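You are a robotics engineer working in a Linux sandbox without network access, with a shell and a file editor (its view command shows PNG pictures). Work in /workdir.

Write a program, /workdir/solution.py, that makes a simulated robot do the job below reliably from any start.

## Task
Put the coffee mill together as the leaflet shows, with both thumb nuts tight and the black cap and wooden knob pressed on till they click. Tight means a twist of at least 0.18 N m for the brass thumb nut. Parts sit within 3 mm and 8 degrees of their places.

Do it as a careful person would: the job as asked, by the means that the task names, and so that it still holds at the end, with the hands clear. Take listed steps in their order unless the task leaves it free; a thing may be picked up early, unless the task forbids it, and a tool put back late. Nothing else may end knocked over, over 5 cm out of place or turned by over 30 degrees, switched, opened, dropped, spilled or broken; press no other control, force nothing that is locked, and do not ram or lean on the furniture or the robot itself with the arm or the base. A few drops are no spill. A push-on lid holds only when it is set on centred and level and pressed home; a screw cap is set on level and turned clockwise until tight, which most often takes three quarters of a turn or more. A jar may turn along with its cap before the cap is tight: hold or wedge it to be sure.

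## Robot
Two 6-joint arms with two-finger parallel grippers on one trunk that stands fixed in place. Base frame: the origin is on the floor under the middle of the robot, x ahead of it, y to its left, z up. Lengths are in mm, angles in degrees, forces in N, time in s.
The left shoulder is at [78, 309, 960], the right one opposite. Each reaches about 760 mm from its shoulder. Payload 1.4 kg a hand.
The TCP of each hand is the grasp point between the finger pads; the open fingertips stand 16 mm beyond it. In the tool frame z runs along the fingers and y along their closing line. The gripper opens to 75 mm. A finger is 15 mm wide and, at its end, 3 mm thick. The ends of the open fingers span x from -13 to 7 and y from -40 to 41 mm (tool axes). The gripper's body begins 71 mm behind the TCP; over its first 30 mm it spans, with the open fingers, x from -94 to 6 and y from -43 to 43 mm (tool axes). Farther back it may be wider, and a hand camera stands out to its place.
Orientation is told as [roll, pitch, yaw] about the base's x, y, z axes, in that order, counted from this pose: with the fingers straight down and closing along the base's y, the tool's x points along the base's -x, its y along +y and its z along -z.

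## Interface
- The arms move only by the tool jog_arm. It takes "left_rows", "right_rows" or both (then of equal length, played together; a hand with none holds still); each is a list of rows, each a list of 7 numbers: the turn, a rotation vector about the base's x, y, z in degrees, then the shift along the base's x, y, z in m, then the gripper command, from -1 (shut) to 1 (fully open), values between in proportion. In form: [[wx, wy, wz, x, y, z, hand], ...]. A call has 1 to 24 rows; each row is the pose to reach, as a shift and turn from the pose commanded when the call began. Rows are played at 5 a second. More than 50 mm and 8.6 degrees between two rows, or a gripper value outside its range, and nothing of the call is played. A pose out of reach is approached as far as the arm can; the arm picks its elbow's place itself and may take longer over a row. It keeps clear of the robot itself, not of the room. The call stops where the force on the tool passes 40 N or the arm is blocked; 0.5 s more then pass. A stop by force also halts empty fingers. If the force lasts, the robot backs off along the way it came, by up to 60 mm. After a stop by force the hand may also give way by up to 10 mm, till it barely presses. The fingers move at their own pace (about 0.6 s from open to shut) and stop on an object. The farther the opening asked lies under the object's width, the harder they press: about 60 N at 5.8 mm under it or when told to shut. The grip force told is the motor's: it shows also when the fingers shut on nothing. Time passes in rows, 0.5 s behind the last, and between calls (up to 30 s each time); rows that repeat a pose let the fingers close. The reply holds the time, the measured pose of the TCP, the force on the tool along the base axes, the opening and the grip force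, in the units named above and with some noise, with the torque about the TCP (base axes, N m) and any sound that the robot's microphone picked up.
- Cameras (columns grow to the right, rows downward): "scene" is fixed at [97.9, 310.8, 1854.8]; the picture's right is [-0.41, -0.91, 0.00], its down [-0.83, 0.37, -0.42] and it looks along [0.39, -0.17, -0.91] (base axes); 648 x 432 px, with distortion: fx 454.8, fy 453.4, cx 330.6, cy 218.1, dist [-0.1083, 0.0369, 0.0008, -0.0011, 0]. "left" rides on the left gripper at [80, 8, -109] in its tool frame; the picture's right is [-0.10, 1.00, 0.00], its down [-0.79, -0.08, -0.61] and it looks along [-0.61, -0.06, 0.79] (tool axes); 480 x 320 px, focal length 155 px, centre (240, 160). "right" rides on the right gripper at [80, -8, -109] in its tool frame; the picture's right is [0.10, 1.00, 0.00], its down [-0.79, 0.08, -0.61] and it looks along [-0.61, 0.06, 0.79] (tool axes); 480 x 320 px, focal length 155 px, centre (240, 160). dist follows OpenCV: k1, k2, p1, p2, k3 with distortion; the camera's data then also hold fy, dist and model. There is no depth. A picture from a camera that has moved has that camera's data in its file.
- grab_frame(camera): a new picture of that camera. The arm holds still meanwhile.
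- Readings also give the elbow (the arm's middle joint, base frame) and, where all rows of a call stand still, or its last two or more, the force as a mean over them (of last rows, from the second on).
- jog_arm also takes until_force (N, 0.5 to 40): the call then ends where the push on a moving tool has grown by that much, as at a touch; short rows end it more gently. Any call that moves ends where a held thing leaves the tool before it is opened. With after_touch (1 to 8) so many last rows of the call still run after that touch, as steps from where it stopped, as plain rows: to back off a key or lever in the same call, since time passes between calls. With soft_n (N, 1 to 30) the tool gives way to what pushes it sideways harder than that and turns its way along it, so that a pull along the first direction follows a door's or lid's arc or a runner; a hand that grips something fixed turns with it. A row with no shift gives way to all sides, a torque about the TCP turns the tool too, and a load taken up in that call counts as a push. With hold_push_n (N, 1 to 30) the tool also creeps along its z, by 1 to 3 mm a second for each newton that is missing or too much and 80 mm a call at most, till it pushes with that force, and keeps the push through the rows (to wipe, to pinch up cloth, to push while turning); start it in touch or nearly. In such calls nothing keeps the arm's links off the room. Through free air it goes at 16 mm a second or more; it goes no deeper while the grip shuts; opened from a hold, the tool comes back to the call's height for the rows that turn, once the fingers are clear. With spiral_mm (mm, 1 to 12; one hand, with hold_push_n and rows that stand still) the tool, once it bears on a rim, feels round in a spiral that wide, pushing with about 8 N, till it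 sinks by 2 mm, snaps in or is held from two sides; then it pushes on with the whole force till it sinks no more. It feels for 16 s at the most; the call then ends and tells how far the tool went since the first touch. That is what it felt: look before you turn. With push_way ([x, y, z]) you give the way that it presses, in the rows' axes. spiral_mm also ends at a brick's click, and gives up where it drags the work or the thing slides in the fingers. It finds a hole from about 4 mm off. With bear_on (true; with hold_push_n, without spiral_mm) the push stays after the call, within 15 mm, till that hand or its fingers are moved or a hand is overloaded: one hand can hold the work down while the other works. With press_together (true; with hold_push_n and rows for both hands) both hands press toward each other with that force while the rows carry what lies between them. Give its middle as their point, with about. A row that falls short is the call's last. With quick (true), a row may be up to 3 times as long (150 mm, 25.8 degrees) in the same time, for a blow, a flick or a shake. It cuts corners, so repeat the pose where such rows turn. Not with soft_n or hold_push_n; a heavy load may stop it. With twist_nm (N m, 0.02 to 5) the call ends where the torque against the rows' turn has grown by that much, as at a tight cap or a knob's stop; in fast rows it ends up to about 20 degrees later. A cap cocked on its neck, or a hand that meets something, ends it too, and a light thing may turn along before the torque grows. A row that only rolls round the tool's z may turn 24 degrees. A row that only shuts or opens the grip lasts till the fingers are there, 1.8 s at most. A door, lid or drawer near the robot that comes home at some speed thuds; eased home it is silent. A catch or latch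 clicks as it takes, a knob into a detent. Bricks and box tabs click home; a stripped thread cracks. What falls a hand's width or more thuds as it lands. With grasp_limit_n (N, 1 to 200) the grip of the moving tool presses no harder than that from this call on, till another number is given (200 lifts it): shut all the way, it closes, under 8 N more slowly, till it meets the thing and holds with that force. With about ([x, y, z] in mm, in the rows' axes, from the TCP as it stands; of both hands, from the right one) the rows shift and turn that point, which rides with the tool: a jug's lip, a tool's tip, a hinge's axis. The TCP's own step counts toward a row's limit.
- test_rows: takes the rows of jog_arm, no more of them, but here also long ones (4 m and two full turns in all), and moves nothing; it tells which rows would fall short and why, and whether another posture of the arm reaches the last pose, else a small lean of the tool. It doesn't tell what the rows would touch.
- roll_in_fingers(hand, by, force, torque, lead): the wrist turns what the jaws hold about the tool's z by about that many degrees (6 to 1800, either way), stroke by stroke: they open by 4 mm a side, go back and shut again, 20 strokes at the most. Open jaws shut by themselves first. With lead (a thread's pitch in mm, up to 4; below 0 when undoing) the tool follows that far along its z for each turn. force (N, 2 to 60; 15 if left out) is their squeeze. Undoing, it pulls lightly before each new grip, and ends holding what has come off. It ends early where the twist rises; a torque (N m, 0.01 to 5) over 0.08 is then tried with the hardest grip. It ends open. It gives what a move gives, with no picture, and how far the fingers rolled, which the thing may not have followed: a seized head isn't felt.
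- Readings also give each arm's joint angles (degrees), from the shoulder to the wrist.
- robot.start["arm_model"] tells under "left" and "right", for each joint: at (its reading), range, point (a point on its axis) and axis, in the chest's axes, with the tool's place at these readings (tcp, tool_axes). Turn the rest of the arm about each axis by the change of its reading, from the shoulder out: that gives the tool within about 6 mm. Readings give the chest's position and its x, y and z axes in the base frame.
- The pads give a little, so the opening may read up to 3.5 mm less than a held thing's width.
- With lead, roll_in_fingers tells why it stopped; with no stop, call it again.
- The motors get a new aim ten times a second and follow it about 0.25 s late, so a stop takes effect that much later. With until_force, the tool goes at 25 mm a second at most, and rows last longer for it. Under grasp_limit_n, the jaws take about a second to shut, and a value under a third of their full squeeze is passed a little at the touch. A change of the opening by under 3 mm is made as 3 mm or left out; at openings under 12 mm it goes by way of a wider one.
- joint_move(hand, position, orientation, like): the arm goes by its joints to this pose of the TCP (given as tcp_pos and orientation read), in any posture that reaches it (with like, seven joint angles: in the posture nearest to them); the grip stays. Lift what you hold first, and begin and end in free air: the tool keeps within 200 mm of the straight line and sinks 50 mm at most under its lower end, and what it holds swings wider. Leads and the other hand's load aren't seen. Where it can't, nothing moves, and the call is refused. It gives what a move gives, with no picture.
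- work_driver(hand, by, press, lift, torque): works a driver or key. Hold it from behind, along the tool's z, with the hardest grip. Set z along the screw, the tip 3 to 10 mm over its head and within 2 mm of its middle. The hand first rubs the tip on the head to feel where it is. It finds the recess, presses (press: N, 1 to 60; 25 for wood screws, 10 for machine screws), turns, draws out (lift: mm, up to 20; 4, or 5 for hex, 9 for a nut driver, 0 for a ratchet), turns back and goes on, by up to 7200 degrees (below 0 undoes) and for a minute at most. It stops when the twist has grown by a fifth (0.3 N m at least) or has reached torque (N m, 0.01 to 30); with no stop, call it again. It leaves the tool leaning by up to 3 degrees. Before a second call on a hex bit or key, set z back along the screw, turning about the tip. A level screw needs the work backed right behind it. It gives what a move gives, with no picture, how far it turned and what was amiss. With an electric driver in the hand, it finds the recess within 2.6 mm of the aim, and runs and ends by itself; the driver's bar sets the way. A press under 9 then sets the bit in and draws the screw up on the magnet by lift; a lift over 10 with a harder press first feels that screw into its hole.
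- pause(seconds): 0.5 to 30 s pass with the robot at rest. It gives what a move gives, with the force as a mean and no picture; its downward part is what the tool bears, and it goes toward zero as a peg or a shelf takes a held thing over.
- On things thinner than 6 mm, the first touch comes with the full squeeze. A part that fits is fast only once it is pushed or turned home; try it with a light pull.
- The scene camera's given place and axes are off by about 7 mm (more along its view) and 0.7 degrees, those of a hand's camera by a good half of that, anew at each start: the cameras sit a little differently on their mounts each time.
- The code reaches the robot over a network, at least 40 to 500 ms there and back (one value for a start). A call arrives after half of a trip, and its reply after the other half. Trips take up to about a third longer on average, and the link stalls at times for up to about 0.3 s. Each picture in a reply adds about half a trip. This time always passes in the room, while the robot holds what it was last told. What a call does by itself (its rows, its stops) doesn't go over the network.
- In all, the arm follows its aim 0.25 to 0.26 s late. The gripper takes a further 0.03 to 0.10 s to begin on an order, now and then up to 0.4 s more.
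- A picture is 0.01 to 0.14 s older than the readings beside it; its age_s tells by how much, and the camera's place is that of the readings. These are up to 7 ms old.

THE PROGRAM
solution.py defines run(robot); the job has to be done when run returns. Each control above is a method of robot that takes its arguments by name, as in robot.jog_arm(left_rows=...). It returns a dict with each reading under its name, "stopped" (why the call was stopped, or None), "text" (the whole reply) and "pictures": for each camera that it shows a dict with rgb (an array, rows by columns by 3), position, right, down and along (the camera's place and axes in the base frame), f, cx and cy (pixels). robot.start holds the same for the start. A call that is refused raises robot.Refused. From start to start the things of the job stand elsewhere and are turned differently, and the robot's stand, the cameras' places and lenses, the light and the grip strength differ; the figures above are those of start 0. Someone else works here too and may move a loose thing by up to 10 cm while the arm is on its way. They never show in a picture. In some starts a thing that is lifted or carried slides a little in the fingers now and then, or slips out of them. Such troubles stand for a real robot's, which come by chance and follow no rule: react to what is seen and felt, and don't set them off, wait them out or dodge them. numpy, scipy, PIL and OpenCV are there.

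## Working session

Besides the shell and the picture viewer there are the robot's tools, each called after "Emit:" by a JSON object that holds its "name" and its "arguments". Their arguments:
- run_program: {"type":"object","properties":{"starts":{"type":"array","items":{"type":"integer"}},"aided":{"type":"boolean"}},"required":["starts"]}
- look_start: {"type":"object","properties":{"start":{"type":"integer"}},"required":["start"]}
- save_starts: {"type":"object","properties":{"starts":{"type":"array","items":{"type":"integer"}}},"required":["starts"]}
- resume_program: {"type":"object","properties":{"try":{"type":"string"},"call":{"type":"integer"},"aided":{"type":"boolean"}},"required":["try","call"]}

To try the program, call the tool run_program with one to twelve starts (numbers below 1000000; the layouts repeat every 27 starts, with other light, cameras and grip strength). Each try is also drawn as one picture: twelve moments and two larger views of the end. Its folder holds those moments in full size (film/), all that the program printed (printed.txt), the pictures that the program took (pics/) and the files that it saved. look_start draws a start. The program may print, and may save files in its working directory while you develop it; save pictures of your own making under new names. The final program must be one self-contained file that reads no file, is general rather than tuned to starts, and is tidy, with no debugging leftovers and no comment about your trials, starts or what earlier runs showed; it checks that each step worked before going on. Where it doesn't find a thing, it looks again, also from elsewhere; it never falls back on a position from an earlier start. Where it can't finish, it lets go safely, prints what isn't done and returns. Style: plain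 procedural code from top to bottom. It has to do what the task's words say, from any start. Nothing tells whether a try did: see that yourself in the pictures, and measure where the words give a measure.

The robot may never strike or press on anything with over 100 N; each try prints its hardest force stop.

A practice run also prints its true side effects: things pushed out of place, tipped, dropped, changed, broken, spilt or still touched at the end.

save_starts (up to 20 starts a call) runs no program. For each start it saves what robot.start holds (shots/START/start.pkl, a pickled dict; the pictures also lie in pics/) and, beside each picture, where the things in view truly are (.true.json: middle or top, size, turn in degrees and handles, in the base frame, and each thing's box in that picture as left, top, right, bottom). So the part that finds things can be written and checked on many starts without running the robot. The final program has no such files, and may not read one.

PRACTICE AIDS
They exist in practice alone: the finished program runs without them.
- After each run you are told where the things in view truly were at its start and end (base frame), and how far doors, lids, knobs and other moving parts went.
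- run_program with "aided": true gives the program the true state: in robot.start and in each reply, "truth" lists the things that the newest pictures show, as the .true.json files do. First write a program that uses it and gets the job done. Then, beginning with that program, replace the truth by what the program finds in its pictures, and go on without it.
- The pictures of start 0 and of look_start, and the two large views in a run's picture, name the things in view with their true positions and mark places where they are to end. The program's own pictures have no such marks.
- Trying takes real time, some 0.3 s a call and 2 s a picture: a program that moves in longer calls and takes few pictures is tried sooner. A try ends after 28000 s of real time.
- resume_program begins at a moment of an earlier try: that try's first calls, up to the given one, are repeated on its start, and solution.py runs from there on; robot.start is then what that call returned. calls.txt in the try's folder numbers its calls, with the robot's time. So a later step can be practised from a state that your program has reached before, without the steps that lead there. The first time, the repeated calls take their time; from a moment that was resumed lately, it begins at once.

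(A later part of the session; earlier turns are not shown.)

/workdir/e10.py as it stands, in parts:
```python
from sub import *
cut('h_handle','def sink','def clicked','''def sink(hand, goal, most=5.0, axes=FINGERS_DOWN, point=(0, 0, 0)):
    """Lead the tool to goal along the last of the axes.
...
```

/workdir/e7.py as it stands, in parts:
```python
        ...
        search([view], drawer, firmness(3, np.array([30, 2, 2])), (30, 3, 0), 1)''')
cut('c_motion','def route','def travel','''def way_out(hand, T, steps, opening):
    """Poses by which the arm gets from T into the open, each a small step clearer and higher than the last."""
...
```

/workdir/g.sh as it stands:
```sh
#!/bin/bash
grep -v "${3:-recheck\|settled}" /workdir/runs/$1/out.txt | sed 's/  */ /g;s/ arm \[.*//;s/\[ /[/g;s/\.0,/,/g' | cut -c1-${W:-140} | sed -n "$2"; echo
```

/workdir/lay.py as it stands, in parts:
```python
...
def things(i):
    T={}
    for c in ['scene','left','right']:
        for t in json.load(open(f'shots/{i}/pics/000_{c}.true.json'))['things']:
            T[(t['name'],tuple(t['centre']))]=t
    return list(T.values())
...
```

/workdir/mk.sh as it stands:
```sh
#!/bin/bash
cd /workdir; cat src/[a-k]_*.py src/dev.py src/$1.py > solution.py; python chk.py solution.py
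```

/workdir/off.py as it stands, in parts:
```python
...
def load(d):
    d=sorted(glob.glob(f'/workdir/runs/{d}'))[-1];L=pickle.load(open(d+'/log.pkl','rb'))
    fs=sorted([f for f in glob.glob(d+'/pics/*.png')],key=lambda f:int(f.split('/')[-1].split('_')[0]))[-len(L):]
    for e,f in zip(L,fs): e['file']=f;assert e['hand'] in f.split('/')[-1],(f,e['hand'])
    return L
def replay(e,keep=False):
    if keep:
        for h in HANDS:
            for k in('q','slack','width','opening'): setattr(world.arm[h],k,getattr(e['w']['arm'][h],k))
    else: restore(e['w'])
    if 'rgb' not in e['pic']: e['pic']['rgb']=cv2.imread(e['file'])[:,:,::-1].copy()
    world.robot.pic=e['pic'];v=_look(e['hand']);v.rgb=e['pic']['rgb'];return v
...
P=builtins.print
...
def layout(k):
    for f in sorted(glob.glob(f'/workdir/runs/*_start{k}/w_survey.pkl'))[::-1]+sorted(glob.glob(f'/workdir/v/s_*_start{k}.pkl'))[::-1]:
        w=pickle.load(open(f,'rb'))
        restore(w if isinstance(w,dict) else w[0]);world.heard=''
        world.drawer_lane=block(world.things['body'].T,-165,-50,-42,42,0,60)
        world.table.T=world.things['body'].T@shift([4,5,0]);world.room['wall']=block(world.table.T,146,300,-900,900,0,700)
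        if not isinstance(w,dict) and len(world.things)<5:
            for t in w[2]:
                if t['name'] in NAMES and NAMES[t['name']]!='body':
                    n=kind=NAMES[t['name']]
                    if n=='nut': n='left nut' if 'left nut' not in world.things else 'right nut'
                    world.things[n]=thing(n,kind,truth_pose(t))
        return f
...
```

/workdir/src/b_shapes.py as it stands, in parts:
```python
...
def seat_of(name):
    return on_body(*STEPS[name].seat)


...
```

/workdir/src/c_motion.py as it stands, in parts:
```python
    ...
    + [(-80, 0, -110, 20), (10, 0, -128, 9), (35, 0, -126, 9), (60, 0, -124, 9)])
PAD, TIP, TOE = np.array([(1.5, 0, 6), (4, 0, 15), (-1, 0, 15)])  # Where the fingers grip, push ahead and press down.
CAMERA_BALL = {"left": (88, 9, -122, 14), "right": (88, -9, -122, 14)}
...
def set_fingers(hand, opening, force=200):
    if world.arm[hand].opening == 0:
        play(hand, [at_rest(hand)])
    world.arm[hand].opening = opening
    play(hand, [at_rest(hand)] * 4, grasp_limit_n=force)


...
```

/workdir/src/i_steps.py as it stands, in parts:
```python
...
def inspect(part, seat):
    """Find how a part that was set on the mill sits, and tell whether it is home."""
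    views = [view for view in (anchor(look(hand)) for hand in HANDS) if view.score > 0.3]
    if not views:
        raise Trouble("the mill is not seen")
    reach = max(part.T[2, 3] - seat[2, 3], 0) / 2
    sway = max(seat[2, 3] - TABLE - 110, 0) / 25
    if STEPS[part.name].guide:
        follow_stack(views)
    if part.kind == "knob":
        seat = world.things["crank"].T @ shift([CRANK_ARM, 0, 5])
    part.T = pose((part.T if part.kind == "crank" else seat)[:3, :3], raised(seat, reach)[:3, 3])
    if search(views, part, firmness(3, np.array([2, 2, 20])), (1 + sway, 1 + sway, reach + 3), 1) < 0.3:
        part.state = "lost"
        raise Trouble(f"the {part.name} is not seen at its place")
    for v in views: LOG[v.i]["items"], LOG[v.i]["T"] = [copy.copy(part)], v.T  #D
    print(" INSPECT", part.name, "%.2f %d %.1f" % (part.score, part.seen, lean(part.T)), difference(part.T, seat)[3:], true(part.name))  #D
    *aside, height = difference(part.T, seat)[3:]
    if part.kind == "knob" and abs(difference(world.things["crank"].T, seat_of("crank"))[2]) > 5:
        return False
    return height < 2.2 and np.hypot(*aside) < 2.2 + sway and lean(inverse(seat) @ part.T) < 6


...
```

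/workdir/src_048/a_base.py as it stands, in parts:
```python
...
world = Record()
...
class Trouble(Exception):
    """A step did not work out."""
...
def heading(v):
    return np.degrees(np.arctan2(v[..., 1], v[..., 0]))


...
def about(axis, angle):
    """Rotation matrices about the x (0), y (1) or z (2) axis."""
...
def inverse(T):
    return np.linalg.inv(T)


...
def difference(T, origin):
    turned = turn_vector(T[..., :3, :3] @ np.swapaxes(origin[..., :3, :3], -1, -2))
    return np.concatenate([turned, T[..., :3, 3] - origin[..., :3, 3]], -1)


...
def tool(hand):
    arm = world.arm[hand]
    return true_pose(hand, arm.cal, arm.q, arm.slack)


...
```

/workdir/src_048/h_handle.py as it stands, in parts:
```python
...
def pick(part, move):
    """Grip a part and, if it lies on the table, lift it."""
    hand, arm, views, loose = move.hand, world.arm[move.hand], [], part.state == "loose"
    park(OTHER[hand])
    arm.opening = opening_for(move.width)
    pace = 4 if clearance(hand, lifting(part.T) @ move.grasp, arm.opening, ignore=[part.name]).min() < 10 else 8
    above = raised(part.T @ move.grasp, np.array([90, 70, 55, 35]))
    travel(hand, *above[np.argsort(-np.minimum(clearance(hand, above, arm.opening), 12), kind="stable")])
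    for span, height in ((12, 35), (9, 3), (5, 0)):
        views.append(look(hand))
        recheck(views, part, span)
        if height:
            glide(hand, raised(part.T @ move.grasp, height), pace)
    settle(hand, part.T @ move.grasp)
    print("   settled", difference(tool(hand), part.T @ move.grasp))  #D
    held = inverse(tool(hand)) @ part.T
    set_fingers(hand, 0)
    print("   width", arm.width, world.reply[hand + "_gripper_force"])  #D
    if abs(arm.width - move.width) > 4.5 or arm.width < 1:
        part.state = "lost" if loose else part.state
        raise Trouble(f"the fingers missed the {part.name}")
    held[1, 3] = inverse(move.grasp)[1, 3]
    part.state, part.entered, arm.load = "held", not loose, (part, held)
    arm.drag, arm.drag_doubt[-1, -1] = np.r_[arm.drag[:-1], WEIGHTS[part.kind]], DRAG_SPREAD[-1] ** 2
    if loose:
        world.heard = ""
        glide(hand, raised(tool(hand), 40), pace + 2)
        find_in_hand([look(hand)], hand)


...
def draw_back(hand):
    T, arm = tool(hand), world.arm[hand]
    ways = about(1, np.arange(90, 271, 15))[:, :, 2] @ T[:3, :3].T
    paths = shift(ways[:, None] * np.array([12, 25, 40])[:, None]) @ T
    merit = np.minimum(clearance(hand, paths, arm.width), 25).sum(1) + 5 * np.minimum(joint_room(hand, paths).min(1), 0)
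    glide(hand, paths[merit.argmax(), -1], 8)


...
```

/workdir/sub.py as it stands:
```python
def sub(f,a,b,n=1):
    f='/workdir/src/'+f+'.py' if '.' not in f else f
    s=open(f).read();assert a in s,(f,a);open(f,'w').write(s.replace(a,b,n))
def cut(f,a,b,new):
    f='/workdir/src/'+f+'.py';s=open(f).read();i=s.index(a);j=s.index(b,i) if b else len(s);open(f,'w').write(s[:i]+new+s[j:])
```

View /workdir/runs/049_start106/film.png

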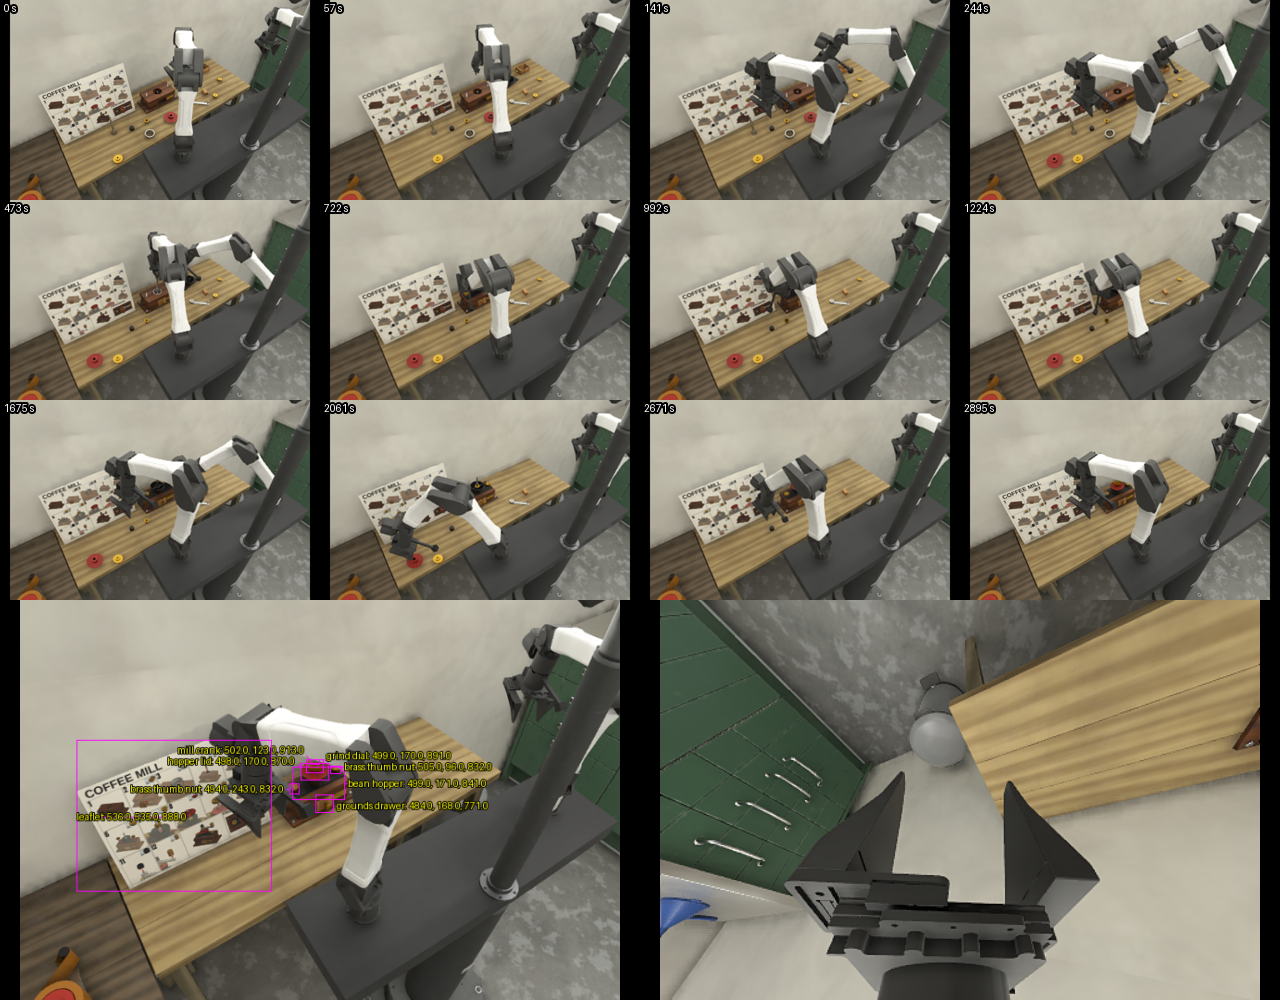

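```bash
cd /workdir && for s in 101 102 103 104 107 108 110 111; do echo "== $s"; W=175 ./g.sh 049_start$s '/MARK cap/,$p' | grep "pinched\|INSPECT\|Trouble\|seated\|path\|KEY"; done; for s in 101 105; do grep -n "borne\|stopped" runs/049_start$s/out.txt | cut -c1-200; grep -B5 "borne" runs/049_start$s/out.txt | sed 's/  */ /g' | cut -c1-140; done
```

```text
== 101
 seated 1606 [0.14 -0.67 -0. 1.26 -1.06 9.05] [([587, 29, 929.0], -149, 2, 168.0)]
Trouble: the knob does not go down
 INSPECT knob 0.61 106 2.1 [0.88 -0.15 2.88] [([586, 29, 925.0], -150, 2, 164.0)]
 path right 0.4241635247803448 [18.18 58.65 89.86 -58.51 41.82 -90. ]
 KEY 1626 heard snap
 pinched 46.3 54.0 snap [-0.38 0.34 -0.03 0.2 -0.13 0.11] [2.03 0.19 0.47 0.08 0.44 -0.01]
 INSPECT knob 0.61 51 2.2 [0.53 0.2 1.87] [([586, 29, 924.0], -150, 2, 163.0)]
== 102
 seated 1666 [1.84 -1.93 -0. 1.44 -0.17 3.6 ] [([549, 32, 925.0], -143, 1, 165.0)]
 INSPECT knob 0.69 111 2.6 [0.23 -1.52 2.75] [([548, 31, 924.0], -142, 3, 163.0)]
 path right 0.4023383651764989 [49.39 57.77 91.91 -59.67 -49.39 90. ]
 KEY 1684 heard snap
 pinched 46.2 54.6 snap [0.1 0.34 -0.41 -0.1 -0.17 0.15] [2.17 -0.04 -2.89 -0.4 0.12 0.14]
 INSPECT knob 0.73 60 3.1 [-0.77 -0.81 2.74] [([552, 31, 923.0], -141, 3, 162.0)]
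Trouble: the knob is not home yet
 INSPECT knob 0.75 61 2.9 [-0.66 -0.82 2.51] [([552, 31, 923.0], -141, 3, 162.0)]
 path right 0.4043022654057469 [48.99 58.13 91.15 -59.29 -48.99 90. ]
 pinched 46.2 54.3 snap [0.03 0.29 -0.06 -0.11 0.91 -0.2 ] [2.24 -0.44 -0.7 0.09 -0.2 0.19]
 INSPECT knob 0.54 104 4.1 [0.62 -1.22 1.46] [([552, 32, 923.0], -140, 3, 162.0)]
== 103
 seated 1584 [1.14 0.5 0. -0.12 -2.07 3.66] [([510, -5, 929.0], -84, 2, 168.0)]
 INSPECT knob 0.57 100 3.6 [1.74 -1.86 2.41] [([510, -6, 924.0], -84, 3, 163.0)]
 path left 0.3450030261654009 [-51.68 51.38 106.85 -68.23 51.68 -90. ]
 KEY 1602 heard snap
 pinched 46.4 53.1 snap [-0.25 -0.22 0.23 0.15 0.26 0.73] [2.34 -0.12 -1.53 0.07 0.61 0.44]
 INSPECT knob 0.59 87 1.7 [-0.54 -1.24 2.95] [([511, -5, 923.0], -83, 2, 163.0)]
Trouble: the knob is not home yet
 INSPECT knob 0.57 87 1.9 [-0.55 -1.34 3.01] [([511, -5, 923.0], -83, 2, 163.0)]
 path left 0.3557389868435973 [-51.48 51.74 106.08 -67.82 51.48 -90. ]
 pinched 46.4 53.0 snap [-0.23 -0.03 0.47 -0.24 -0.35 0.14] [2.57 -0.66 0.06 0.36 -0.35 0.24]
 INSPECT knob 0.58 85 0.7 [0.47 -0.61 0.66] [([511, -6, 923.0], -83, 3, 162.0)]
== 104
 seated 2125 [0.33 -1.32 -0. 0.78 -1.39 5.67] [([574, -104, 926.0], -165, 2, 165.0)]
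 INSPECT knob 0.64 85 3.7 [-0.59 -1.37 3.33] [([574, -105, 924.0], -165, 3, 163.0)]
 path left 0.5165726219046931 [-42.8 57.22 93.35 -60.57 2.8 -90. ]
 KEY 2152 heard snap
 pinched 46.4 53.7 snap [-0.21 0.08 0.13 -1.39 0.59 0.15] [2.84 -0.65 2.68 0.12 -0.34 0.38]
 INSPECT knob 0.66 95 2.2 [-2.84 -2.7 3.25] [([573, -104, 923.0], -166, 3, 162.0)]
Trouble: the knob is not home yet
 INSPECT knob 0.66 96 1.9 [0.99 -2.3 1.75] [([573, -104, 923.0], -166, 3, 162.0)]
== 107
 seated 1810 [-0.27 -0.83 -0. -3.39 -1.46 3.26] [([514, -117, 926.0], 147, 2, 165.0)]
 INSPECT knob 0.57 97 4.4 [-0.2 -0.38 3.43] [([514, -117, 924.0], 144, 3, 163.0)]
 path left 0.46075918210732925 [-51.36 54.3 100.04 -64.34 21.36 -90. ]
 KEY 1830 heard snap
 pinched 46.5 49.9 snap [-0.22 -0.28 0.51 -0.67 -0.09 -0.19] [2.61 -0.74 0.41 -0.29 -1.06 0.19]
 INSPECT knob 0.65 118 2.9 [-2.31 -2.05 2.9 ] [([514, -117, 923.0], 144, 3, 162.0)]
Trouble: the knob is not home yet
 INSPECT knob 0.66 118 2.8 [-0.81 -1.77 2.09] [([514, -117, 923.0], 144, 3, 162.0)]
== 108
 seated 1854 [-0.56 -1.4 -0. -2.83 -1.22 2.87] [([579, 5, 927.0], 131, 1, 166.0)]
 INSPECT knob 0.58 99 4.2 [0.48 -0.72 3.4 ] [([580, 5, 925.0], 131, 2, 164.0)]
 path right 0.42898984730120515 [44.67 54.54 99.2 -63.74 -34.67 90. ]
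 KEY 1875 heard snap
 pinched 46.4 46.1 snap [-0.04 0.1 0.07 -0.64 0.08 -0.29] [2.08 -1.39 1.29 -0.4 0.37 0.1 ]
 INSPECT knob 0.70 66 4.1 [-0.47 -0.5 2.37] [([579, 5, 923.0], 130, 2, 163.0)]
Trouble: the knob is not home yet
 INSPECT knob 0.69 66 4.4 [-0.37 -0.54 2.36] [([579, 5, 923.0], 130, 2, 163.0)]
 path right 0.42889203304778345 [44.66 54.67 99.12 -63.79 -34.66 90. ]
 pinched 46.4 46.7 snap [-0. 0.39 -0.06 0.3 -0.23 -0.03] [2.16 -1.13 0.97 0.22 0.43 0.11]
 INSPECT knob 0.64 31 2.5 [0.15 -0.04 1.96] [([578, 5, 923.0], 130, 2, 163.0)]
== 110
 seated 2062 [0.45 0.26 0. -1.05 -2.01 -0.39] [([498, -82, 925.0], -90, 0, 165.0)]
 INSPECT knob 0.75 109 2.2 [-0.54 -1.97 3.21] [([498, -82, 924.0], -91, 2, 164.0)]
 path left 0.39377370466768674 [-56.07 54.59 99.34 -63.92 46.07 -90. ]
 KEY 2082 heard snap
 pinched 46.4 54.3 snap [0.13 0.09 0.13 -0.85 -0.38 0.1 ] [2.46 -0.05 -0.14 0.11 -0.07 0.06]
 INSPECT knob 0.77 66 3.2 [-2. -1.95 3.23] [([499, -83, 922.0], -91, 3, 161.0)]
Trouble: the knob is not home yet
 INSPECT knob 0.75 68 2.9 [-4.68 -2.19 4.49] [([499, -83, 922.0], -91, 3, 161.0)]
 path left 0.39955043329661183 [-55.74 55.55 98.08 -63.64 45.74 -90. ]
 pinched 46.4 53.9 snap [-0.11 -0.17 0.02 -0.64 -0.75 0.25] [4.72 -0.76 2.56 0.11 -0.7 0.29]
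 INSPECT knob 0.68 72 2.2 [-5.16 -2.06 4.34] [([496, -82, 923.0], -90, 3, 162.0)]
Trouble: the knob is not home yet
 INSPECT knob 0.68 71 2.2 [-1.63 -2.08 2.49] [([496, -82, 923.0], -90, 3, 162.0)]
 path left 0.3877853658655608 [-56.19 54.76 99.34 -64.11 46.19 -90. ]
 pinched 46.3 54.5 snap [0.04 0.03 0.07 -0.1 0.14 0.37] [2.93 -0.52 -0.5 0.02 -0.34 0.01]
 INSPECT knob 0.79 60 3.0 [2.15 -1.93 0.64] [([498, -83, 923.0], -90, 3, 162.0)]
== 111
 seated 1562 [0.39 -1.13 -0. 0.94 -1.54 1.14] [([424, 51, 924.0], 158, 2, 164.0)]
 INSPECT knob 0.67 70 1.9 [0.51 -1.55 2.04] [([424, 50, 923.0], 157, 3, 162.0)]
 path right 0.08048905024206048 [22.54 50.46 108.96 -69.42 67.46 -90. ]
 KEY 1579 heard snap
 pinched 46.5 53.3 snap [-0.21 0.45 0.21 0.19 0.5 -0.53] [1.95 -1.03 -0.7 0.11 0.33 0.37]
 INSPECT knob 0.68 50 3.9 [0.03 -1.92 2.57] [([423, 50, 923.0], 157, 4, 162.0)]
Trouble: the knob is not home yet
 INSPECT knob 0.68 50 4.0 [-0.06 -1.67 2.77] [([423, 50, 923.0], 157, 4, 162.0)]
 path right 0.07566384384841393 [22.35 50.89 108.85 -69.74 67.65 -90. ]
 KEY 1604 right hand out of reach, approached as far as the arm can row 5 (row 5: joint 4 at its end (1 is at the shoulder); short by 4.0 mm and 2.0 degrees)
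 pinched 46.2 52.9 snap [-0.89 -0.13 0.03 0.31 0.07 0.82] [4.02 0.59 -0.73 0.21 -0.28 1.02]
 INSPECT knob 0.68 97 4.4 [0.43 -1.5 1.42] [([424, 50, 923.0], 157, 4, 161.0)]
314:   KEY 1241 stopped in row 5 (left hand) the force on the tool passed its limit at 49 N (the readings are from after the stop); the commanded pose is now the measured one
315:  borne 26 
499:  borne 17 snap
 bear 14 [ 0.53 0.95 0.06 -4.03 2.03 -6.71] [2.7, -1.4, 14.0]
 bear 17 [ 0.79 1.14 0.12 -4.86 2.78 -8.19] [-0.1, -0.8, 16.0]
 bear 20 [ 1.37 1.32 0.31 -6.17 4.08 -10.69] [0.8, -1.2, 18.7]
 bear 23 [ 1.5 1.42 0.36 -6.76 4.71 -12.13] [1.7, -2.0, 21.5]
 KEY 1241 stopped in row 5 (left hand) the force on the tool passed its limit at 49 N (the readings are from after the stop); the commanded 
 borne 26 
--
 bear 8 [ 0.23 0.36 0.04 -1.09 1.42 -1.42] [1.1, -0.4, 5.9]
 bear 11 [ 0.24 0.28 0.07 -0.8 1.44 -2.6 ] [2.4, -1.1, 12.5]
 bear 14 [ 0.37 0.61 0.07 -1.77 2.01 -3.94] [0.0, -0.8, 11.9]
 KEY 1473 heard snap
 bear 17 [ 0.45 0.8 0.11 -2.78 2.45 -6.22] [1.2, -1.3, 17.3]
 borne 17 snap
331:   KEY 1261 stopped in row 4 (left hand) the force on the tool passed its limit at 40 N (the readings are from after the stop); the commanded pose is now the measured one
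332:  borne 32 
446:   KEY 1414 stopped in row 7 (left hand) the held thing left the tool; the commanded pose is now the measured one
447:Trouble: the left arm was stopped: stopped in row 7 (left hand): the held thing left the tool; the commanded pose is now the measured one
701:  borne 20 snap
 bear 20 [ 0.11 1.07 -0.08 -3.93 0.49 -4.15] [-2.0, 1.0, 18.1]
 bear 23 [ 0.2 1.59 -0.07 -5.59 0.7 -7.98] [-0.2, 0.7, 20.8]
 bear 26 [ 0.23 1.93 -0.1 -7.18 1.05 -10.37] [-0.4, 0.7, 24.8]
 bear 29 [ 0.3 2.45 -0.13 -8.59 0.94 -14.6 ] [1.3, 0.7, 27.8]
 KEY 1261 stopped in row 4 (left hand) the force on the tool passed its limit at 40 N (the readings are from after the stop); the commanded 
 borne 32 
--
 bear 11 [-0. 0.27 -0.02 -1.07 -0.24 -0.89] [1.7, -0.3, 11.5]
 bear 14 [-0.02 0.39 -0.02 -1.5 0.1 -1.48] [2.6, -1.5, 14.0]
 bear 17 [ 0.03 0.62 -0.05 -2.59 0.07 -2.45] [-0.8, -0.4, 16.4]
 KEY 1879 heard snap
 bear 20 [ 0.09 0.96 -0.01 -4.09 0.45 -4.35] [1.2, 0.6, 19.5]
 borne 20 snap
```

```bash
cd /workdir && for s in 049_start10[0-9] ; do :; done; for d in runs/049_* runs/048_start34 runs/048_start55; do s=$(basename $d); echo "== $s"; W=150 ./g.sh $s '/MARK right/,/MARK bush/p' | grep "borne\|INSPECT\|Trouble\|seated\|path"; done
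```

```text
== 049_start100
 seated 1314 [0.5 -0.78 -0. -0.06 1.18 7.72] [([528, 212, 862.0], 173, 1, 112.0)]
 INSPECT bush 0.48 71 2.1 [0.59 1.01 6.68] [([528, 212, 862.0], 173, 1, 112.0)]
 path left 0.9931576525797061 [-10.43 32.4 84.76 37.84 0.18 0.39]
 borne 32 
 INSPECT bush 0.47 38 4.6 [-0.53 1.16 0.94] [([529, 212, 854.0], 173, 3, 104.0)]
== 049_start101
 seated 1212 [0.05 0.23 -0. -0.44 1.15 7.92] [([582, 126, 862.0], 156, 0, 113.0)]
 INSPECT bush 0.60 74 0.7 [0.66 1.19 7.64] [([582, 126, 862.0], 156, 0, 113.0)]
 path left 0.9948225265210169 [-18.81 44.65 65.79 39.56 -0.6 -1.03]
 borne 26 
 INSPECT bush 0.68 39 4.7 [0.05 1.07 1.61] [([582, 126, 855.0], 154, 4, 105.0)]
== 049_start102
 seated 1288 [-0.35 0.17 0. -1.09 0.59 7.97] [([557, 129, 862.0], -5, 2, 112.0)]
 INSPECT bush 0.49 76 3.4 [0.41 0.75 7.79] [([557, 129, 862.0], -5, 2, 112.0)]
 path left 0.9900012513072807 [-19.22 41.15 71.78 37.07 -0.39 -0.68]
 borne 32 
 INSPECT bush 0.50 34 2.4 [0.16 -0.29 -0.06] [([556, 128, 854.0], -5, 4, 104.0)]
== 049_start103
 seated 1133 [-0.34 0.22 0. 0.44 -0.7 8.37] [([509, 91, 862.0], 47, 1, 113.0)]
 INSPECT bush 0.47 77 1.0 [0.51 -0.46 8.24] [([509, 91, 862.0], 47, 1, 113.0)]
 path right 0.9947121567751473 [41.13 53.21 52.33 39.46 -0.65 -0.93]
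 borne 32 
 INSPECT bush 0.47 63 1.7 [0.49 -0.97 0.16] [([508, 91, 854.0], 45, 3, 104.0)]
== 049_start104
 seated 1606 [-0.06 -0.15 -0. 0.26 -0.21 8.36] [([573, -7, 862.0], 166, 1, 113.0)]
 INSPECT bush 0.45 72 4.2 [0.97 -0.14 7.71] [([573, -7, 862.0], 166, 1, 113.0)]
 path right 0.9936503227778336 [28.99 52.64 53.5 38.86 0.58 0.82]
 borne 32 
 INSPECT bush 0.44 47 1.4 [0.39 0.28 -0.95] [([572, -7, 853.0], 166, 1, 104.0)]
== 049_start105
 seated 1229 [0.88 -0.72 0. -0.06 -0.14 7.41] [([536, 212, 861.0], -3, 1, 112.0)]
 INSPECT bush 0.58 69 1.9 [0.5 -0.03 6.82] [([536, 212, 861.0], -3, 1, 112.0)]
 path left 0.9930658527662429 [-11.85 35.42 79.9 39.69 0.78 1.68]
 borne 32 
 INSPECT bush 0.55 40 2.8 [-0.32 -0.51 0.26] [([535, 212, 854.0], -3, 3, 104.0)]
== 049_start106
 seated 1136 [0.06 1.28 0. 0.21 0.83 7.28] [([500, 171, 861.0], 45, 1, 112.0)]
 INSPECT bush 0.46 86 2.4 [0.56 0.82 7.11] [([500, 171, 861.0], 45, 1, 112.0)]
 path left 0.976123395275292 [-15.28 30.08 88.27 36.72 -1.99 -4.28]
 borne 32 
 INSPECT bush 0.47 38 2.4 [-0.13 0.63 0.18] [([499, 171, 854.0], 45, 4, 104.0)]
== 049_start107
 seated 1365 [-1.12 0.22 -0. 0.11 -1.17 7.76] [([516, -20, 861.0], -104, 1, 112.0)]
 INSPECT bush 0.52 77 1.2 [0.24 -0.62 7.21] [([516, -20, 861.0], -104, 1, 112.0)]
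 path right 0.9933678129594398 [31.52 44.59 66. 39.42 -0.76 -1.31]
 borne 32 
 INSPECT bush 0.54 31 2.9 [0.65 -0.14 0.21] [([516, -20, 854.0], -104, 3, 104.0)]
== 049_start108
 seated 1246 [-0.68 -0.13 -0. -0.03 0.98 8.21] [([581, 103, 862.0], 128, 1, 113.0)]
 INSPECT bush 0.56 82 1.4 [0.46 1.01 7.45] [([581, 103, 862.0], 128, 1, 113.0)]
 path left 0.9982420437591771 [-20.16 44.65 65.83 39.51 0.08 0.14]
 borne 32 
 INSPECT bush 0.55 41 5.1 [-0.38 0.82 5.87] [([580, 102, 860.0], 129, 4, 109.0)]
Trouble: the bush is not home yet
 INSPECT bush 0.55 41 5.2 [-0.38 0.68 5.83] [([580, 102, 860.0], 129, 4, 109.0)]
 path left 0.9974145929845643 [-20.16 44.71 66.11 39.18 0.08 0.14]
 borne 32 
 INSPECT bush 0.58 40 5.3 [-0.44 0.99 0.33] [([581, 103, 854.0], 127, 4, 104.0)]
== 049_start109
 seated 1778 [0.02 0.15 -0. -0.39 0.7 8.28] [([497, 1, 862.0], -142, 1, 113.0)]
 INSPECT bush 0.56 75 1.7 [0.24 0.57 7.52] [([497, 1, 862.0], -142, 1, 113.0)]
 path left 0.9726743526952333 [-34.76 39.84 74.03 36.23 -2.62 -4.54]
 borne 32 
 INSPECT bush 0.55 39 4.7 [-0.15 0.46 4.82] [([496, 1, 859.0], -141, 3, 109.0)]
Trouble: the bush is not home yet
 INSPECT bush 0.56 40 4.6 [-0.19 0.51 4.86] [([496, 1, 859.0], -141, 3, 109.0)]
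 path right 0.9717315734763863 [34.78 43.79 66.33 44.96 -2.02 -4.33]
 borne 32 
 INSPECT bush 0.65 38 4.4 [-1.02 0.28 3.59] [([496, 1, 857.0], -140, 4, 107.0)]
Trouble: the bush is not home yet
 INSPECT bush 0.65 38 4.4 [-1.03 0.37 3.57] [([496, 1, 857.0], -140, 4, 107.0)]
 path right 0.9723964215409808 [34.78 43.83 66.56 44.69 -2.02 -4.33]
 borne 32 
 INSPECT bush 0.60 38 4.7 [-0.9 0.14 0.53] [([496, 1, 854.0], -141, 3, 104.0)]
== 049_start110
 seated 1541 [-0.42 -0.08 0. -0.74 -0.12 7.76] [([501, 15, 862.0], -116, 1, 113.0)]
 INSPECT bush 0.48 81 2.4 [-0.21 -0.2 7.26] [([501, 15, 862.0], -116, 1, 113.0)]
 path right 0.9832740045266265 [35.49 44.54 66.07 39.47 2.25 3.91]
 borne 32 
 INSPECT bush 0.45 36 1.8 [0.09 -0.39 0.08] [([501, 14, 854.0], -118, 5, 104.0)]
== 049_start111
 seated 1202 [-0.8 -1.69 0. 0.03 -0.17 7.8 ] [([424, 148, 861.0], -158, 3, 111.0)]
 INSPECT bush 0.54 81 2.9 [0.73 0.54 6.81] [([424, 148, 861.0], -158, 3, 111.0)]
 path right 0.9882848898813867 [50.17 51.19 54.36 44.45 -0.09 -0.15]
 borne 32 
 INSPECT bush 0.52 71 4.5 [0.51 -1.01 -0.54] [([424, 148, 854.0], -156, 4, 104.0)]
== 048_start34
 seated 1188 [0.49 0.79 -0. -0.24 -0.75 7.04] [([569, 172, 861.0], -174, 0, 112.0)]
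 INSPECT bush 0.54 79 2.6 [0.44 -0.3 6.83] [([569, 172, 861.0], -174, 0, 112.0)]
 path left 0.9725812842038383 [-14.37 43.46 66.44 45.16 1.85 3.96]
 borne 32 
 INSPECT bush 0.62 38 4.9 [-0.95 -0.09 3.03] [([568, 173, 858.0], -174, 5, 107.0)]
Trouble: the bush is not home yet
 INSPECT bush 0.62 38 4.6 [-1.13 -0.06 3.11] [([568, 173, 858.0], -174, 5, 107.0)]
 path left 0.9745025385690325 [-14.37 43.58 67.09 44.39 1.85 3.96]
 borne 32 
 INSPECT bush 0.51 38 1.6 [-0.64 -0.4 -0.57] [([568, 173, 854.0], -174, 4, 104.0)]
== 048_start55
 seated 1398 [0.84 0.5 -0. 0.24 -0.44 8.54] [([497, 0, 863.0], -153, 0, 113.0)]
 INSPECT bush 0.53 74 1.8 [0.09 -0.06 8.33] [([497, 0, 863.0], -153, 0, 113.0)]
 path left 0.9727114822733575 [-34.72 39.66 74.15 36.29 -2.64 -4.57]
 borne 32 
 INSPECT bush 0.65 39 5.0 [-0.45 0.05 2.58] [([495, 1, 857.0], -152, 5, 106.0)]
Trouble: the bush is not home yet
 INSPECT bush 0.63 39 4.9 [-0.5 -0.08 2.52] [([495, 1, 857.0], -152, 5, 106.0)]
 path right 0.9726246070910272 [34.86 43.88 66.7 44.5 -2.05 -4.4 ]
 borne 32 
 INSPECT bush 0.55 39 5.2 [-1.07 0.16 2.71] [([495, 1, 856.0], -153, 5, 106.0)]
Trouble: the bush is not home yet
 INSPECT bush 0.55 39 5.3 [-1.14 0.2 2.74] [([495, 1, 856.0], -153, 5, 106.0)]
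 path right 0.972512110682258 [34.86 43.88 66.66 44.54 -2.05 -4.4 ]
 borne 32 
 INSPECT bush 0.47 35 1.4 [-0.07 0.53 0.1 ] [([495, 0, 854.0], -153, 4, 104.0)]
```

```bash
cd /workdir && cat > e13.py <<'EOF'
from off import *
ims=[]
for d in sorted(glob.glob('runs/04[89]_*')):
    d=d.split('/')[-1];L=load(d)
    for k,e in enumerate(L):
        if 'press' in e['by'] and e['w']['things']['right nut'].state=='fitted':
            v=replay(e);h=e['hand'];T=tool(h);az=heading(T[:3,2]);tl=np.degrees(np.arccos(-T[2,2]))
            nx=[x for x in L[k+1:k+4] if 'items' in x][0];b=nx['items'][0]
            P(d,k,h,'tilt %.0f'%tl,'lean fwd/side',np.degrees(about(2,-az)@b.T[:3,2])[:2],'off',(about(2,-az)@(b.T[:3,3]-seat_of('bush')[:3,3])))
EOF
python e13.py;  W=150 ./g.sh 049_start109 '/MARK right/,/MARK bush/p' | grep "bear"
```

```text
048_start26 279 right tilt 31 lean fwd/side [3.28 0.43] off [ 0.48 -0.26  0.43]
048_start34 249 left tilt 25 lean fwd/side [-4.89 -0.03] off [-0.92 -0.25  3.03]
048_start34 254 left tilt 25 lean fwd/side [-1.61  0.26] off [-0.56 -0.5  -0.57]
048_start41 272 right tilt 36 lean fwd/side [-4.83  1.06] off [ 0.54  0.14 -1.31]
048_start49 226 right tilt 36 lean fwd/side [-3.14  1.17] off [-0.31 -0.16 -0.49]
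048_start50 425 right tilt 35 lean fwd/side [-4.56  0.51] off [ 0.29  0.71 -1.02]
048_start55 321 left tilt 30 lean fwd/side [-5.01  0.14] off [-0.37 -0.25  2.58]
048_start55 326 right tilt 25 lean fwd/side [-5.15  0.87] off [-0.85  0.68  2.71]
048_start55 331 right tilt 25 lean fwd/side [1.29 0.42] off [0.21 0.5  0.1 ]
048_start56 329 right tilt 30 lean fwd/side [-0.26 -0.33] off [-0.78 -0.21  1.05]
048_start59 343 left tilt 30 lean fwd/side [-3.42 -0.95] off [-0.71 -0.51  0.34]
048_start63 387 left tilt 30 lean fwd/side [ 1.57 -1.03] off [ 0.27 -0.93  0.76]
048_start67 367 left tilt 26 lean fwd/side [-0.85  0.09] off [-0.57 -0.01 -1.48]
049_start100 262 left tilt 25 lean fwd/side [-4.63  0.08] off [-0.73  1.04  0.94]
049_start101 244 left tilt 30 lean fwd/side [-4.56  1.09] off [-0.31  1.02  1.61]
049_start102 291 left tilt 30 lean fwd/side [ 2.38 -0.4 ] off [ 0.24 -0.22 -0.06]
049_start103 262 right tilt 35 lean fwd/side [-1.14  1.29] off [-0.26 -1.06  0.16]
049_start104 346 right tilt 36 lean fwd/side [1.38 0.01] off [ 0.48  0.05 -0.95]
049_start105 249 left tilt 25 lean fwd/side [-2.74  0.34] off [-0.22 -0.55  0.26]
049_start106 250 left tilt 25 lean fwd/side [-1.56  1.85] off [-0.34  0.55  0.18]
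049_start107 323 right tilt 31 lean fwd/side [ 2.88 -0.2 ] off [ 0.49 -0.45  0.21]
049_start108 258 left tilt 30 lean fwd/side [-5.05 -0.43] off [-0.64  0.64  5.87]
049_start108 263 left tilt 30 lean fwd/side [-5.24  0.65] off [-0.75  0.78  0.33]
049_start109 428 left tilt 30 lean fwd/side [-4.44  1.49] off [-0.41  0.26  4.82]
049_start109 433 right tilt 25 lean fwd/side [-4.31  0.82] off [-0.74  0.76  3.59]
049_start109 438 right tilt 25 lean fwd/side [-4.62  0.55] off [-0.71  0.57  0.53]
049_start110 333 right tilt 31 lean fwd/side [-1.8  -0.37] off [-0.18 -0.36  0.08]
049_start111 237 right tilt 30 lean fwd/side [-3.46  2.84] off [-0.45 -1.04 -0.54]
 bear 5 [0.41 0.54 0.02 -2.55 1.7 -1.43] [-1.3, 0.9, 2.5]
 bear 8 [0.58 0.83 -0.01 -3.45 2.37 -2.74] [-0.5, 1, 5.1]
 bear 11 [0.78 1.13 0.03 -4.67 3.28 -4.52] [1.3, -1.5, 9.0]
 bear 14 [2.13 2.76 0.14 -11.46 8.62 -10.77] [0.1, 0.3, 11.8]
 bear 17 [3.43 4.27 0.31 -16.18 12.97 -26.92] [1.4, -2.3, 12.3]
 bear 20 [3.29 4.17 0.32 -16.64 13.2 -30.08] [0.1, -1.8, 20.3]
 bear 23 [3.49 4.4 0.3 -18. 13.98 -31.84] [-0.9, -1.2, 23.5]
 bear 26 [3.57 4.58 0.33 -18.89 14.46 -34.87] [-0.2, -0.8, 26.6]
 bear 29 [3.66 4.74 0.32 -19.7 14.98 -38.05] [1.6, -1.1, 30.0]
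 bear 32 [3.72 4.84 0.27 -19.97 15.08 -38.94] [0.5, -1, 31.6]
 bear 5 [-0.1 0.08 0.06 -0.33 -0.18 -0.2 ] [0.6, 0.1, 2.8]
 bear 8 [-0.19 0.22 0.05 -1.01 -0.58 -1.06] [1.5, 1.5, 5.7]
 bear 11 [-0.39 0.48 0.04 -1.94 -1.4 -3.35] [1, 1.9, 9.3]
 bear 14 [-0.51 0.62 0.03 -2.45 -1.89 -4.74] [2.3, 2, 13.7]
 bear 17 [-0.69 0.81 0.04 -3.29 -2.43 -5.9 ] [1.7, 2.1, 17.1]
 bear 20 [-0.8 0.96 0.07 -3.76 -2.72 -6.99] [-0.3, 0.8, 17.4]
 bear 23 [-1.09 1.32 0.1 -5.35 -4.07 -9.55] [-0.4, -0.2, 20.7]
 bear 26 [-1.08 1.29 0.1 -5.67 -4.41 -10.88] [1.6, 1.2, 25.6]
 bear 29 [-1.46 1.75 0.05 -6.56 -5.07 -16.29] [3.1, 2.6, 27.2]
 bear 32 [-1.55 1.87 0.08 -6.74 -5.1 -18.09] [0.9, 1.2, 29.5]
 bear 5 [-0.13 0.07 0. -0.23 -0.44 -0.28] [-0.6, 0.2, 2.8]
 bear 8 [-0.25 0.16 -0.01 -0.52 -0.89 -1.55] [2.9, 2.1, 7.3]
 bear 11 [-0.45 0.3 -0.02 -1.15 -1.66 -3.03] [-2.7, -0.7, 8.9]
 bear 14 [-0.56 0.46 -0.02 -1.73 -2.06 -3.9 ] [0.2, 1, 11.9]
 bear 17 [-0.62 0.43 -0.06 -2.12 -2.46 -5.24] [2.2, 2.8, 16.9]
 bear 20 [-0.71 0.55 -0.01 -2.41 -3. -6.31] [0.3, 0.6, 17.9]
 bear 23 [-0.95 0.81 -0.04 -3.37 -3.73 -8.37] [-2.4, -0.7, 20.1]
 bear 26 [-1.18 0.99 -0.04 -4.03 -4.52 -12.66] [1.5, 2.4, 24.0]
 bear 29 [-1.54 1.32 -0.11 -4.76 -5.49 -18.33] [2.6, 3.1, 27.2]
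 bear 32 [-1.68 1.35 -0.11 -4.77 -5.72 -19.51] [2.4, 2.8, 32.2]
```

```bash
cd /workdir && W=190 ./g.sh 049_start105 '/MARK dial/,/MARK crank/p' 'in hand\|aim \|lower\|watch\|sink' | head -60;  W=190 ./g.sh 049_start100 '/MARK left/,/lower/p' 'xxx'; W=190 ./g.sh 049_start107 'p' | grep -B6 -A3 "Trouble: the right"
```

```text
MARK dial 1402
 plan crank left True 0.22 0.37 0.93 w 23 lean 0>0 [-29. 81. 33. 19. 12. 11.]
 recheck 0.60 178 [1.15 3.2 6.68 0.66]
 recheck 0.57 180 [0.05 -1.49 -3.41 -0.14]
 recheck 0.53 175 [0.13 -0.39 -0.83 0.26]
 settled [-0.42 0.57 -0.28 0.82 -0.1 0.77]
 width 21.8 56.4
 KEY 1414 stopped in row 7 (left hand) the held thing left the tool; the commanded pose is now the measured one
Trouble: the left arm was stopped: stopped in row 7 (left hand): the held thing left the tool; the commanded pose is now the measured one
 TROUBLE at 1416 ['install', 'set_on', 'fetch', 'pick', 'glide', 'follow', 'play', 'play'] [[([659, -33, 755.0], -100, 0, 0.0)]]
 FOUND crank [660.63 -1.03 739.79] [672.32 -4.47 792.47] 0 0.96
 examine crank 4 [0.47 0.2 0.25] propped 0.54 2 [-4.72 -2.96] [322, 324, 326, 328] [([659, -31, 755.0], -93, 0, 0.0)]
 plan crank left True 0.38 0.53 0.93 w 23 lean 0>0 [-31. 80. 35. 20. 19. 18.]
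 recheck 0.61 172 [0.44 8.11 10.25 0.37]
 recheck 0.54 173 [-0.02 -0.74 -6.51 -0.36]
 recheck 0.44 183 [0.39 2.62 0.12 0.45]
 settled [-0.36 -0.99 -0.07 1.74 -1.31 4.5 ]
 width 0.0 43.6
Trouble: the fingers missed the crank
 TROUBLE at 1471 ['install', 'set_on', 'fetch', 'pick'] [[([659, -31, 755.0], -93, 0, 0.0)]]
 FOUND crank [656.82 -5.1 739.74] [665.57 -0.1 740.43] 0 0.84
 examine crank 4 [0.34 0.19 0.18] propped 0.39 1 [-0.57 -3.35] [341, 343, 345, 347] [([657, -37, 755.0], -93, 0, 0.0)]
 plan crank right False 0.15 0.56 0.93 w 23 lean 0>0 [31. 81. 31. 25. -25. -25.]
 recheck 0.29 166 [-0.64 11.21 0.87 0.19]
 recheck 0.52 170 [-0.29 7.67 0.36 0.73]
 recheck 0.57 167 [0.31 0.39 -0.69 0.18]
 settled [2.99 -4.56 0.98 8.03 3.32 22.22]
 width 0.0 44.0
Trouble: the fingers missed the crank
 TROUBLE at 1528 ['install', 'set_on', 'fetch', 'pick'] [[([657, -37, 755.0], -93, 0, 0.0)]]
 FOUND crank [656.77 -6.27 739.62] [675. -7.88 740.92] 0 0.94
 examine crank 4 [0.43 0.21 0.22] propped 0.48 3 [-0.56 -4.21] [360, 362, 364, 366] [([657, -37, 755.0], -93, 0, 0.0)]
 plan crank right False 0.18 0.66 0.93 w 23 lean 0>0 [21. 81. 32. 25. 25. 25.]
 recheck 0.23 98 [0.65 0.64 10.18 0.03]
Trouble: the crank is no longer where it was
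 TROUBLE at 1573 ['install', 'set_on', 'fetch', 'pick', 'recheck'] [[([657, -37, 755.0], -93, 0, 0.0)]]
 FOUND crank [656.55 -4.91 739.6 ] [656.45 -10.5 740.02] 0 0.92
 examine crank 4 [0.41 0.24 0.23] propped 0.53 2 [-1.91 -5.1 ] [377, 379, 381, 383] [([657, -37, 755.0], -93, 0, 0.0)]
 plan crank left True 0.84 0.84 0.93 w 23 lean 2>0 [-32. 78. 40. 15. 21. 18.]
 recheck 0.64 187 [0.3 3.53 7.77 1.17]
 recheck 0.64 195 [-0.24 -5.31 -2.71 -0.99]
 recheck 0.44 190 [-0.41 -7.14 0.11 0.96]
 settled [1.84 -0.09 1.16 0.54 -1. -0.58]
 width 21.8 56.8
 enter 1649 [-1.33 2.13 -0.92 0.64 -10.04 -9.38] [([550, 158, 941.0], -83, 12, 183.0)]
 enter 1671 [0.65 0.61 1.06 -2.83 8.08 -6.56] [([547, 175, 943.0], -81, 14, 184.0)]
 enter 1688 [0.99 1.12 0.99 -1.54 7.35 -11.43] [([549, 175, 937.0], -81, 13, 178.0)]
 enter 1704 [0.61 2.2 1.01 -1.95 9. -10.8 ] [([548, 176, 939.0], -81, 14, 179.0)]
 enter 1720 [0.66 1.55 1.71 -1.65 8.67 -9.85] [([547, 176, 940.0], -80, 15, 180.0)]
Trouble: the crank does not go on
 TROUBLE at 1723 ['install', 'set_on', 'enter'] [[([548, 176, 950.0], -80, 16, 191.0)]]
 down [-0.07 -0.03 -0.17 -0.92 -1.37 -1.38]
 examine crank 4 [0.54 0.24 0.25] propped 0.54 0 [9.3 -7.3] [435, 437, 439, 441] [([500, -179, 755.0], -133, 0, 0.0)]
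 plan crank left True 0.88 0.98 0.93 w 23 lean 0>0 [-45. 76. 40. 22. 0. 0.]
 recheck 0.72 173 [0.35 2.65 4.3 -0.02]
 recheck 0.74 183 [-0.01 -5.73 -0.3 -0.08]
 recheck 0.66 179 [0.11 -0.58 -0.32 -0.08]
 settled [-0.15 0.55 -0.04 -0.66 0.33 1.39]
 width 21.8 57.8
 enter 1789 [-0.06 0.36 -0.16 -0.66 -0.37 -6.53] [([540, 166, 941.0], -84, 2, 186.0)]
MARK leftn 804
 plan right nut left True 0.83 0.99 0.93 w 29 lean 0>0 [-58. 74. 39. 39. -1. -3.]
 recheck 0.67 47 [0.03 0.87 0.43 -0.57]
 recheck 0.68 50 [-1.63 -3.05 0.23 -0.61]
 recheck 0.67 57 [0.07 0.29 -0.58 0.49]
 settled [0.79 -0.02 0.09 4.03 -7.05 15.81]
 width 0.0 41.0
Trouble: the fingers missed the right nut
 TROUBLE at 822 ['install', 'set_on', 'fetch', 'pick'] [[([375, -208, 749.0], -40, 0, 0.0), ([521, 285, 832.0], -22, 0, 83.0)]]
 FOUND right nut [370.8 -177.92 740.04] [374.65 -206.8 739.88] 0 1.10
 watch [171.01 69.45 50.02 155.23 -43.53 25.99]
 watch [93.48 170.76 37.8 165.06 31.39 48.56]
 watch [19.52 92.64 40.19 192.06 -8.1 46.83]
 watch [138.38 19.65 38.49 162.23 -41.05 49.16]
 examine right nut 4 [0.7 0.28 0.22 0.3 ] propped 0.71 1 [0.96 0.11] [190, 192, 194, 196] [([370, -180, 749.0], -147, 0, 0.0), ([521, 285, 832.0], -22, 0, 83.0)]
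 plan right nut left True 0.83 0.98 0.93 w 29 lean 0>0 [-57. 64. 59. 29. -2. -4.]
 recheck 0.63 47 [-0. -0.65 0.33 -0.18]
 recheck 0.67 49 [0.27 -1.36 -0.85 0.14]
 recheck 0.69 56 [-0.2 -0.41 -0.14 -0.04]
 settled [0.89 0.88 -0.01 -0.03 0.76 1.41]
 width 28.7 53.7
 in hand 0.71 0.71 37 [0.07 -1.08 -0.03 -1.26 -0.14 -0.56]
 watch [38.77 -67.34 9.99 205.71 18.79 57.73]
 in hand 0.75 0.75 51 [0.15 -0.08 -0.07 0.18 -0.06 -0.34]
 lower 891 [-0.13 -0.15 0. -0.83 2.05 14.42] 0.60

 sink 608 0 [0.2 0.08 3.34] [-0.18 -0.07 -0.05]
 sink 609 1 [0.9 -1.22 2.31] [0.16 -0.21 0.09]
 sink 610 2 [0.89 -0.74 2.04] [0.08 -0.28 0.01]
 sink 611 3 [0.27 -1.15 1.59] [0.15 -0.15 0.11]
 sink 612 4 [0.16 2.19 1.13] [-0.67 -0.1 -0.1 ]
 KEY 613 right hand out of reach, approached as far as the arm can row 2 (row 2: the arm would meet the other arm; short by 18.0 mm and 4.0 degrees)
Trouble: the right arm was stopped: out of reach
 TROUBLE at 615 ['install', 'set_on', 'enter', 'sink', 'play', 'play'] [[([511, 57, 862.0], -159, 7, 110.0), ([585, -453, 749.0], -106, 0, 0.0)]]
 in hand 0.64 0.64 36 [0.09 -0.18 -0.13 -0.04 0.01 0.18]
 down [0.21 -0.25 -0.04 0.66 0.33 -1.64]
```

```bash
cd /workdir && grep -n "TOE" src/*.py | cut -c1-150 && python - <<'EOF'
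from sub import *
sub('c_motion','(4, 0, 15), (-1, 0, 15)]','(4, 0, 15), (1.5, 0, 15)]')
sub('i_steps','''    if part.kind == "knob" and abs(difference(world.things["crank"].T, seat_of("crank"))[2]) > 5:
        return False
''','''    if part.kind == "knob":  # It sways with the crank, so its click tells more than its height.
        return max(height, *np.abs(aside)) < 5 and abs(difference(world.things["crank"].T, seat_of("crank"))[2]) < 4
''')
sub('h_handle','''    held = inverse(tool(hand)) @ part.T
    set_fingers(hand, 0)
''','''    held = inverse(tool(hand)) @ part.T
    if np.linalg.norm((held @ move.grasp)[:3, 3]) > 8:
        part.state = "lost" if loose else part.state
        draw_back(hand)
        raise Trouble(f"the fingers do not get down to the {part.name}")
    set_fingers(hand, 0)
''')
EOF
./mk.sh ex3; grep -h "settled" runs/04[4-9]*/out.txt | tr -d '[]' | awk '{d=sqrt($5*$5+$6*$6+$7*$7); if(d>4) printf "%.0f ", d; n++} END{print "of",n}'; grep -h -A1 "settled" runs/04[4-9]*/out.txt | tr -d '[]' | awk '/settled/{d=sqrt($5*$5+$6*$6+$7*$7);s=$0} /width/{if(d>5) print s,$0}' | sed 's/  */ /g'
```

```text
src/c_motion.py:14:PAD, TIP, TOE = np.array([(1.5, 0, 6), (4, 0, 15), (-1, 0, 15)])  # Where the fingers grip, push ahead and press down.
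src/i_steps.py:168:    paths = pose(directions(range(5, 46, 5), [0]), apply(seat, np.outer([top + 6, top + 35], UP))) @ shift(-TOE)
src/i_steps.py:176:    settle(hand, low, TOE)
src/i_steps.py:179:    bear_down(hand, TOE)
undefined set() unused set() lines 2313
12 10 15 9 4 26 26 24 29 30 33 4 4 5 12 6 18 7 5 24 of 604
 settled -0.2 -2.36 -14.37 11.22 5.09 -0.42 width 28.3 57.1
 settled -1.04 -1.28 -13.72 9.18 4.75 0.82 width 28.5 57.0
 settled -1.46 -4.12 -13.26 14.54 4.41 -1.25 width 28.3 56.3
 settled 2.57 -0.41 -10.87 4.35 7.15 1.89 width 28.3 56.9
 settled -2.65 -6.89 -3.44 3.17 -3.56 25.81 width 0.0 33.7
 settled -2.92 -9.08 5.67 5.95 -1.5 25.07 width 0.0 40.3
 settled -1.83 -6.05 0.85 1.93 -2.06 24.31 width 0.0 30.8
 settled 1.1 2.02 0.7 -12.05 1.25 26.37 width 0.0 29.7
 settled 1.3 2.4 0.1 -12.25 -1.01 27.74 width 0.0 31.1
 settled -1.13 5.15 -2.01 -16.73 -3.03 28.46 width 0.0 38.0
 settled -0.22 -1.78 -0.33 4.19 4.52 10.31 width 0.0 45.6
 settled -0.05 -1.3 -0.83 1.01 2.26 5.31 width 24.5 53.9
 settled 0.79 -0.02 0.09 4.03 -7.05 15.81 width 0.0 41.0
 settled -0.74 1.39 0.4 2.34 2.26 5.81 width 27.9 54.2
 settled 2.99 -4.56 0.98 8.03 3.32 22.22 width 0.0 44.0
```

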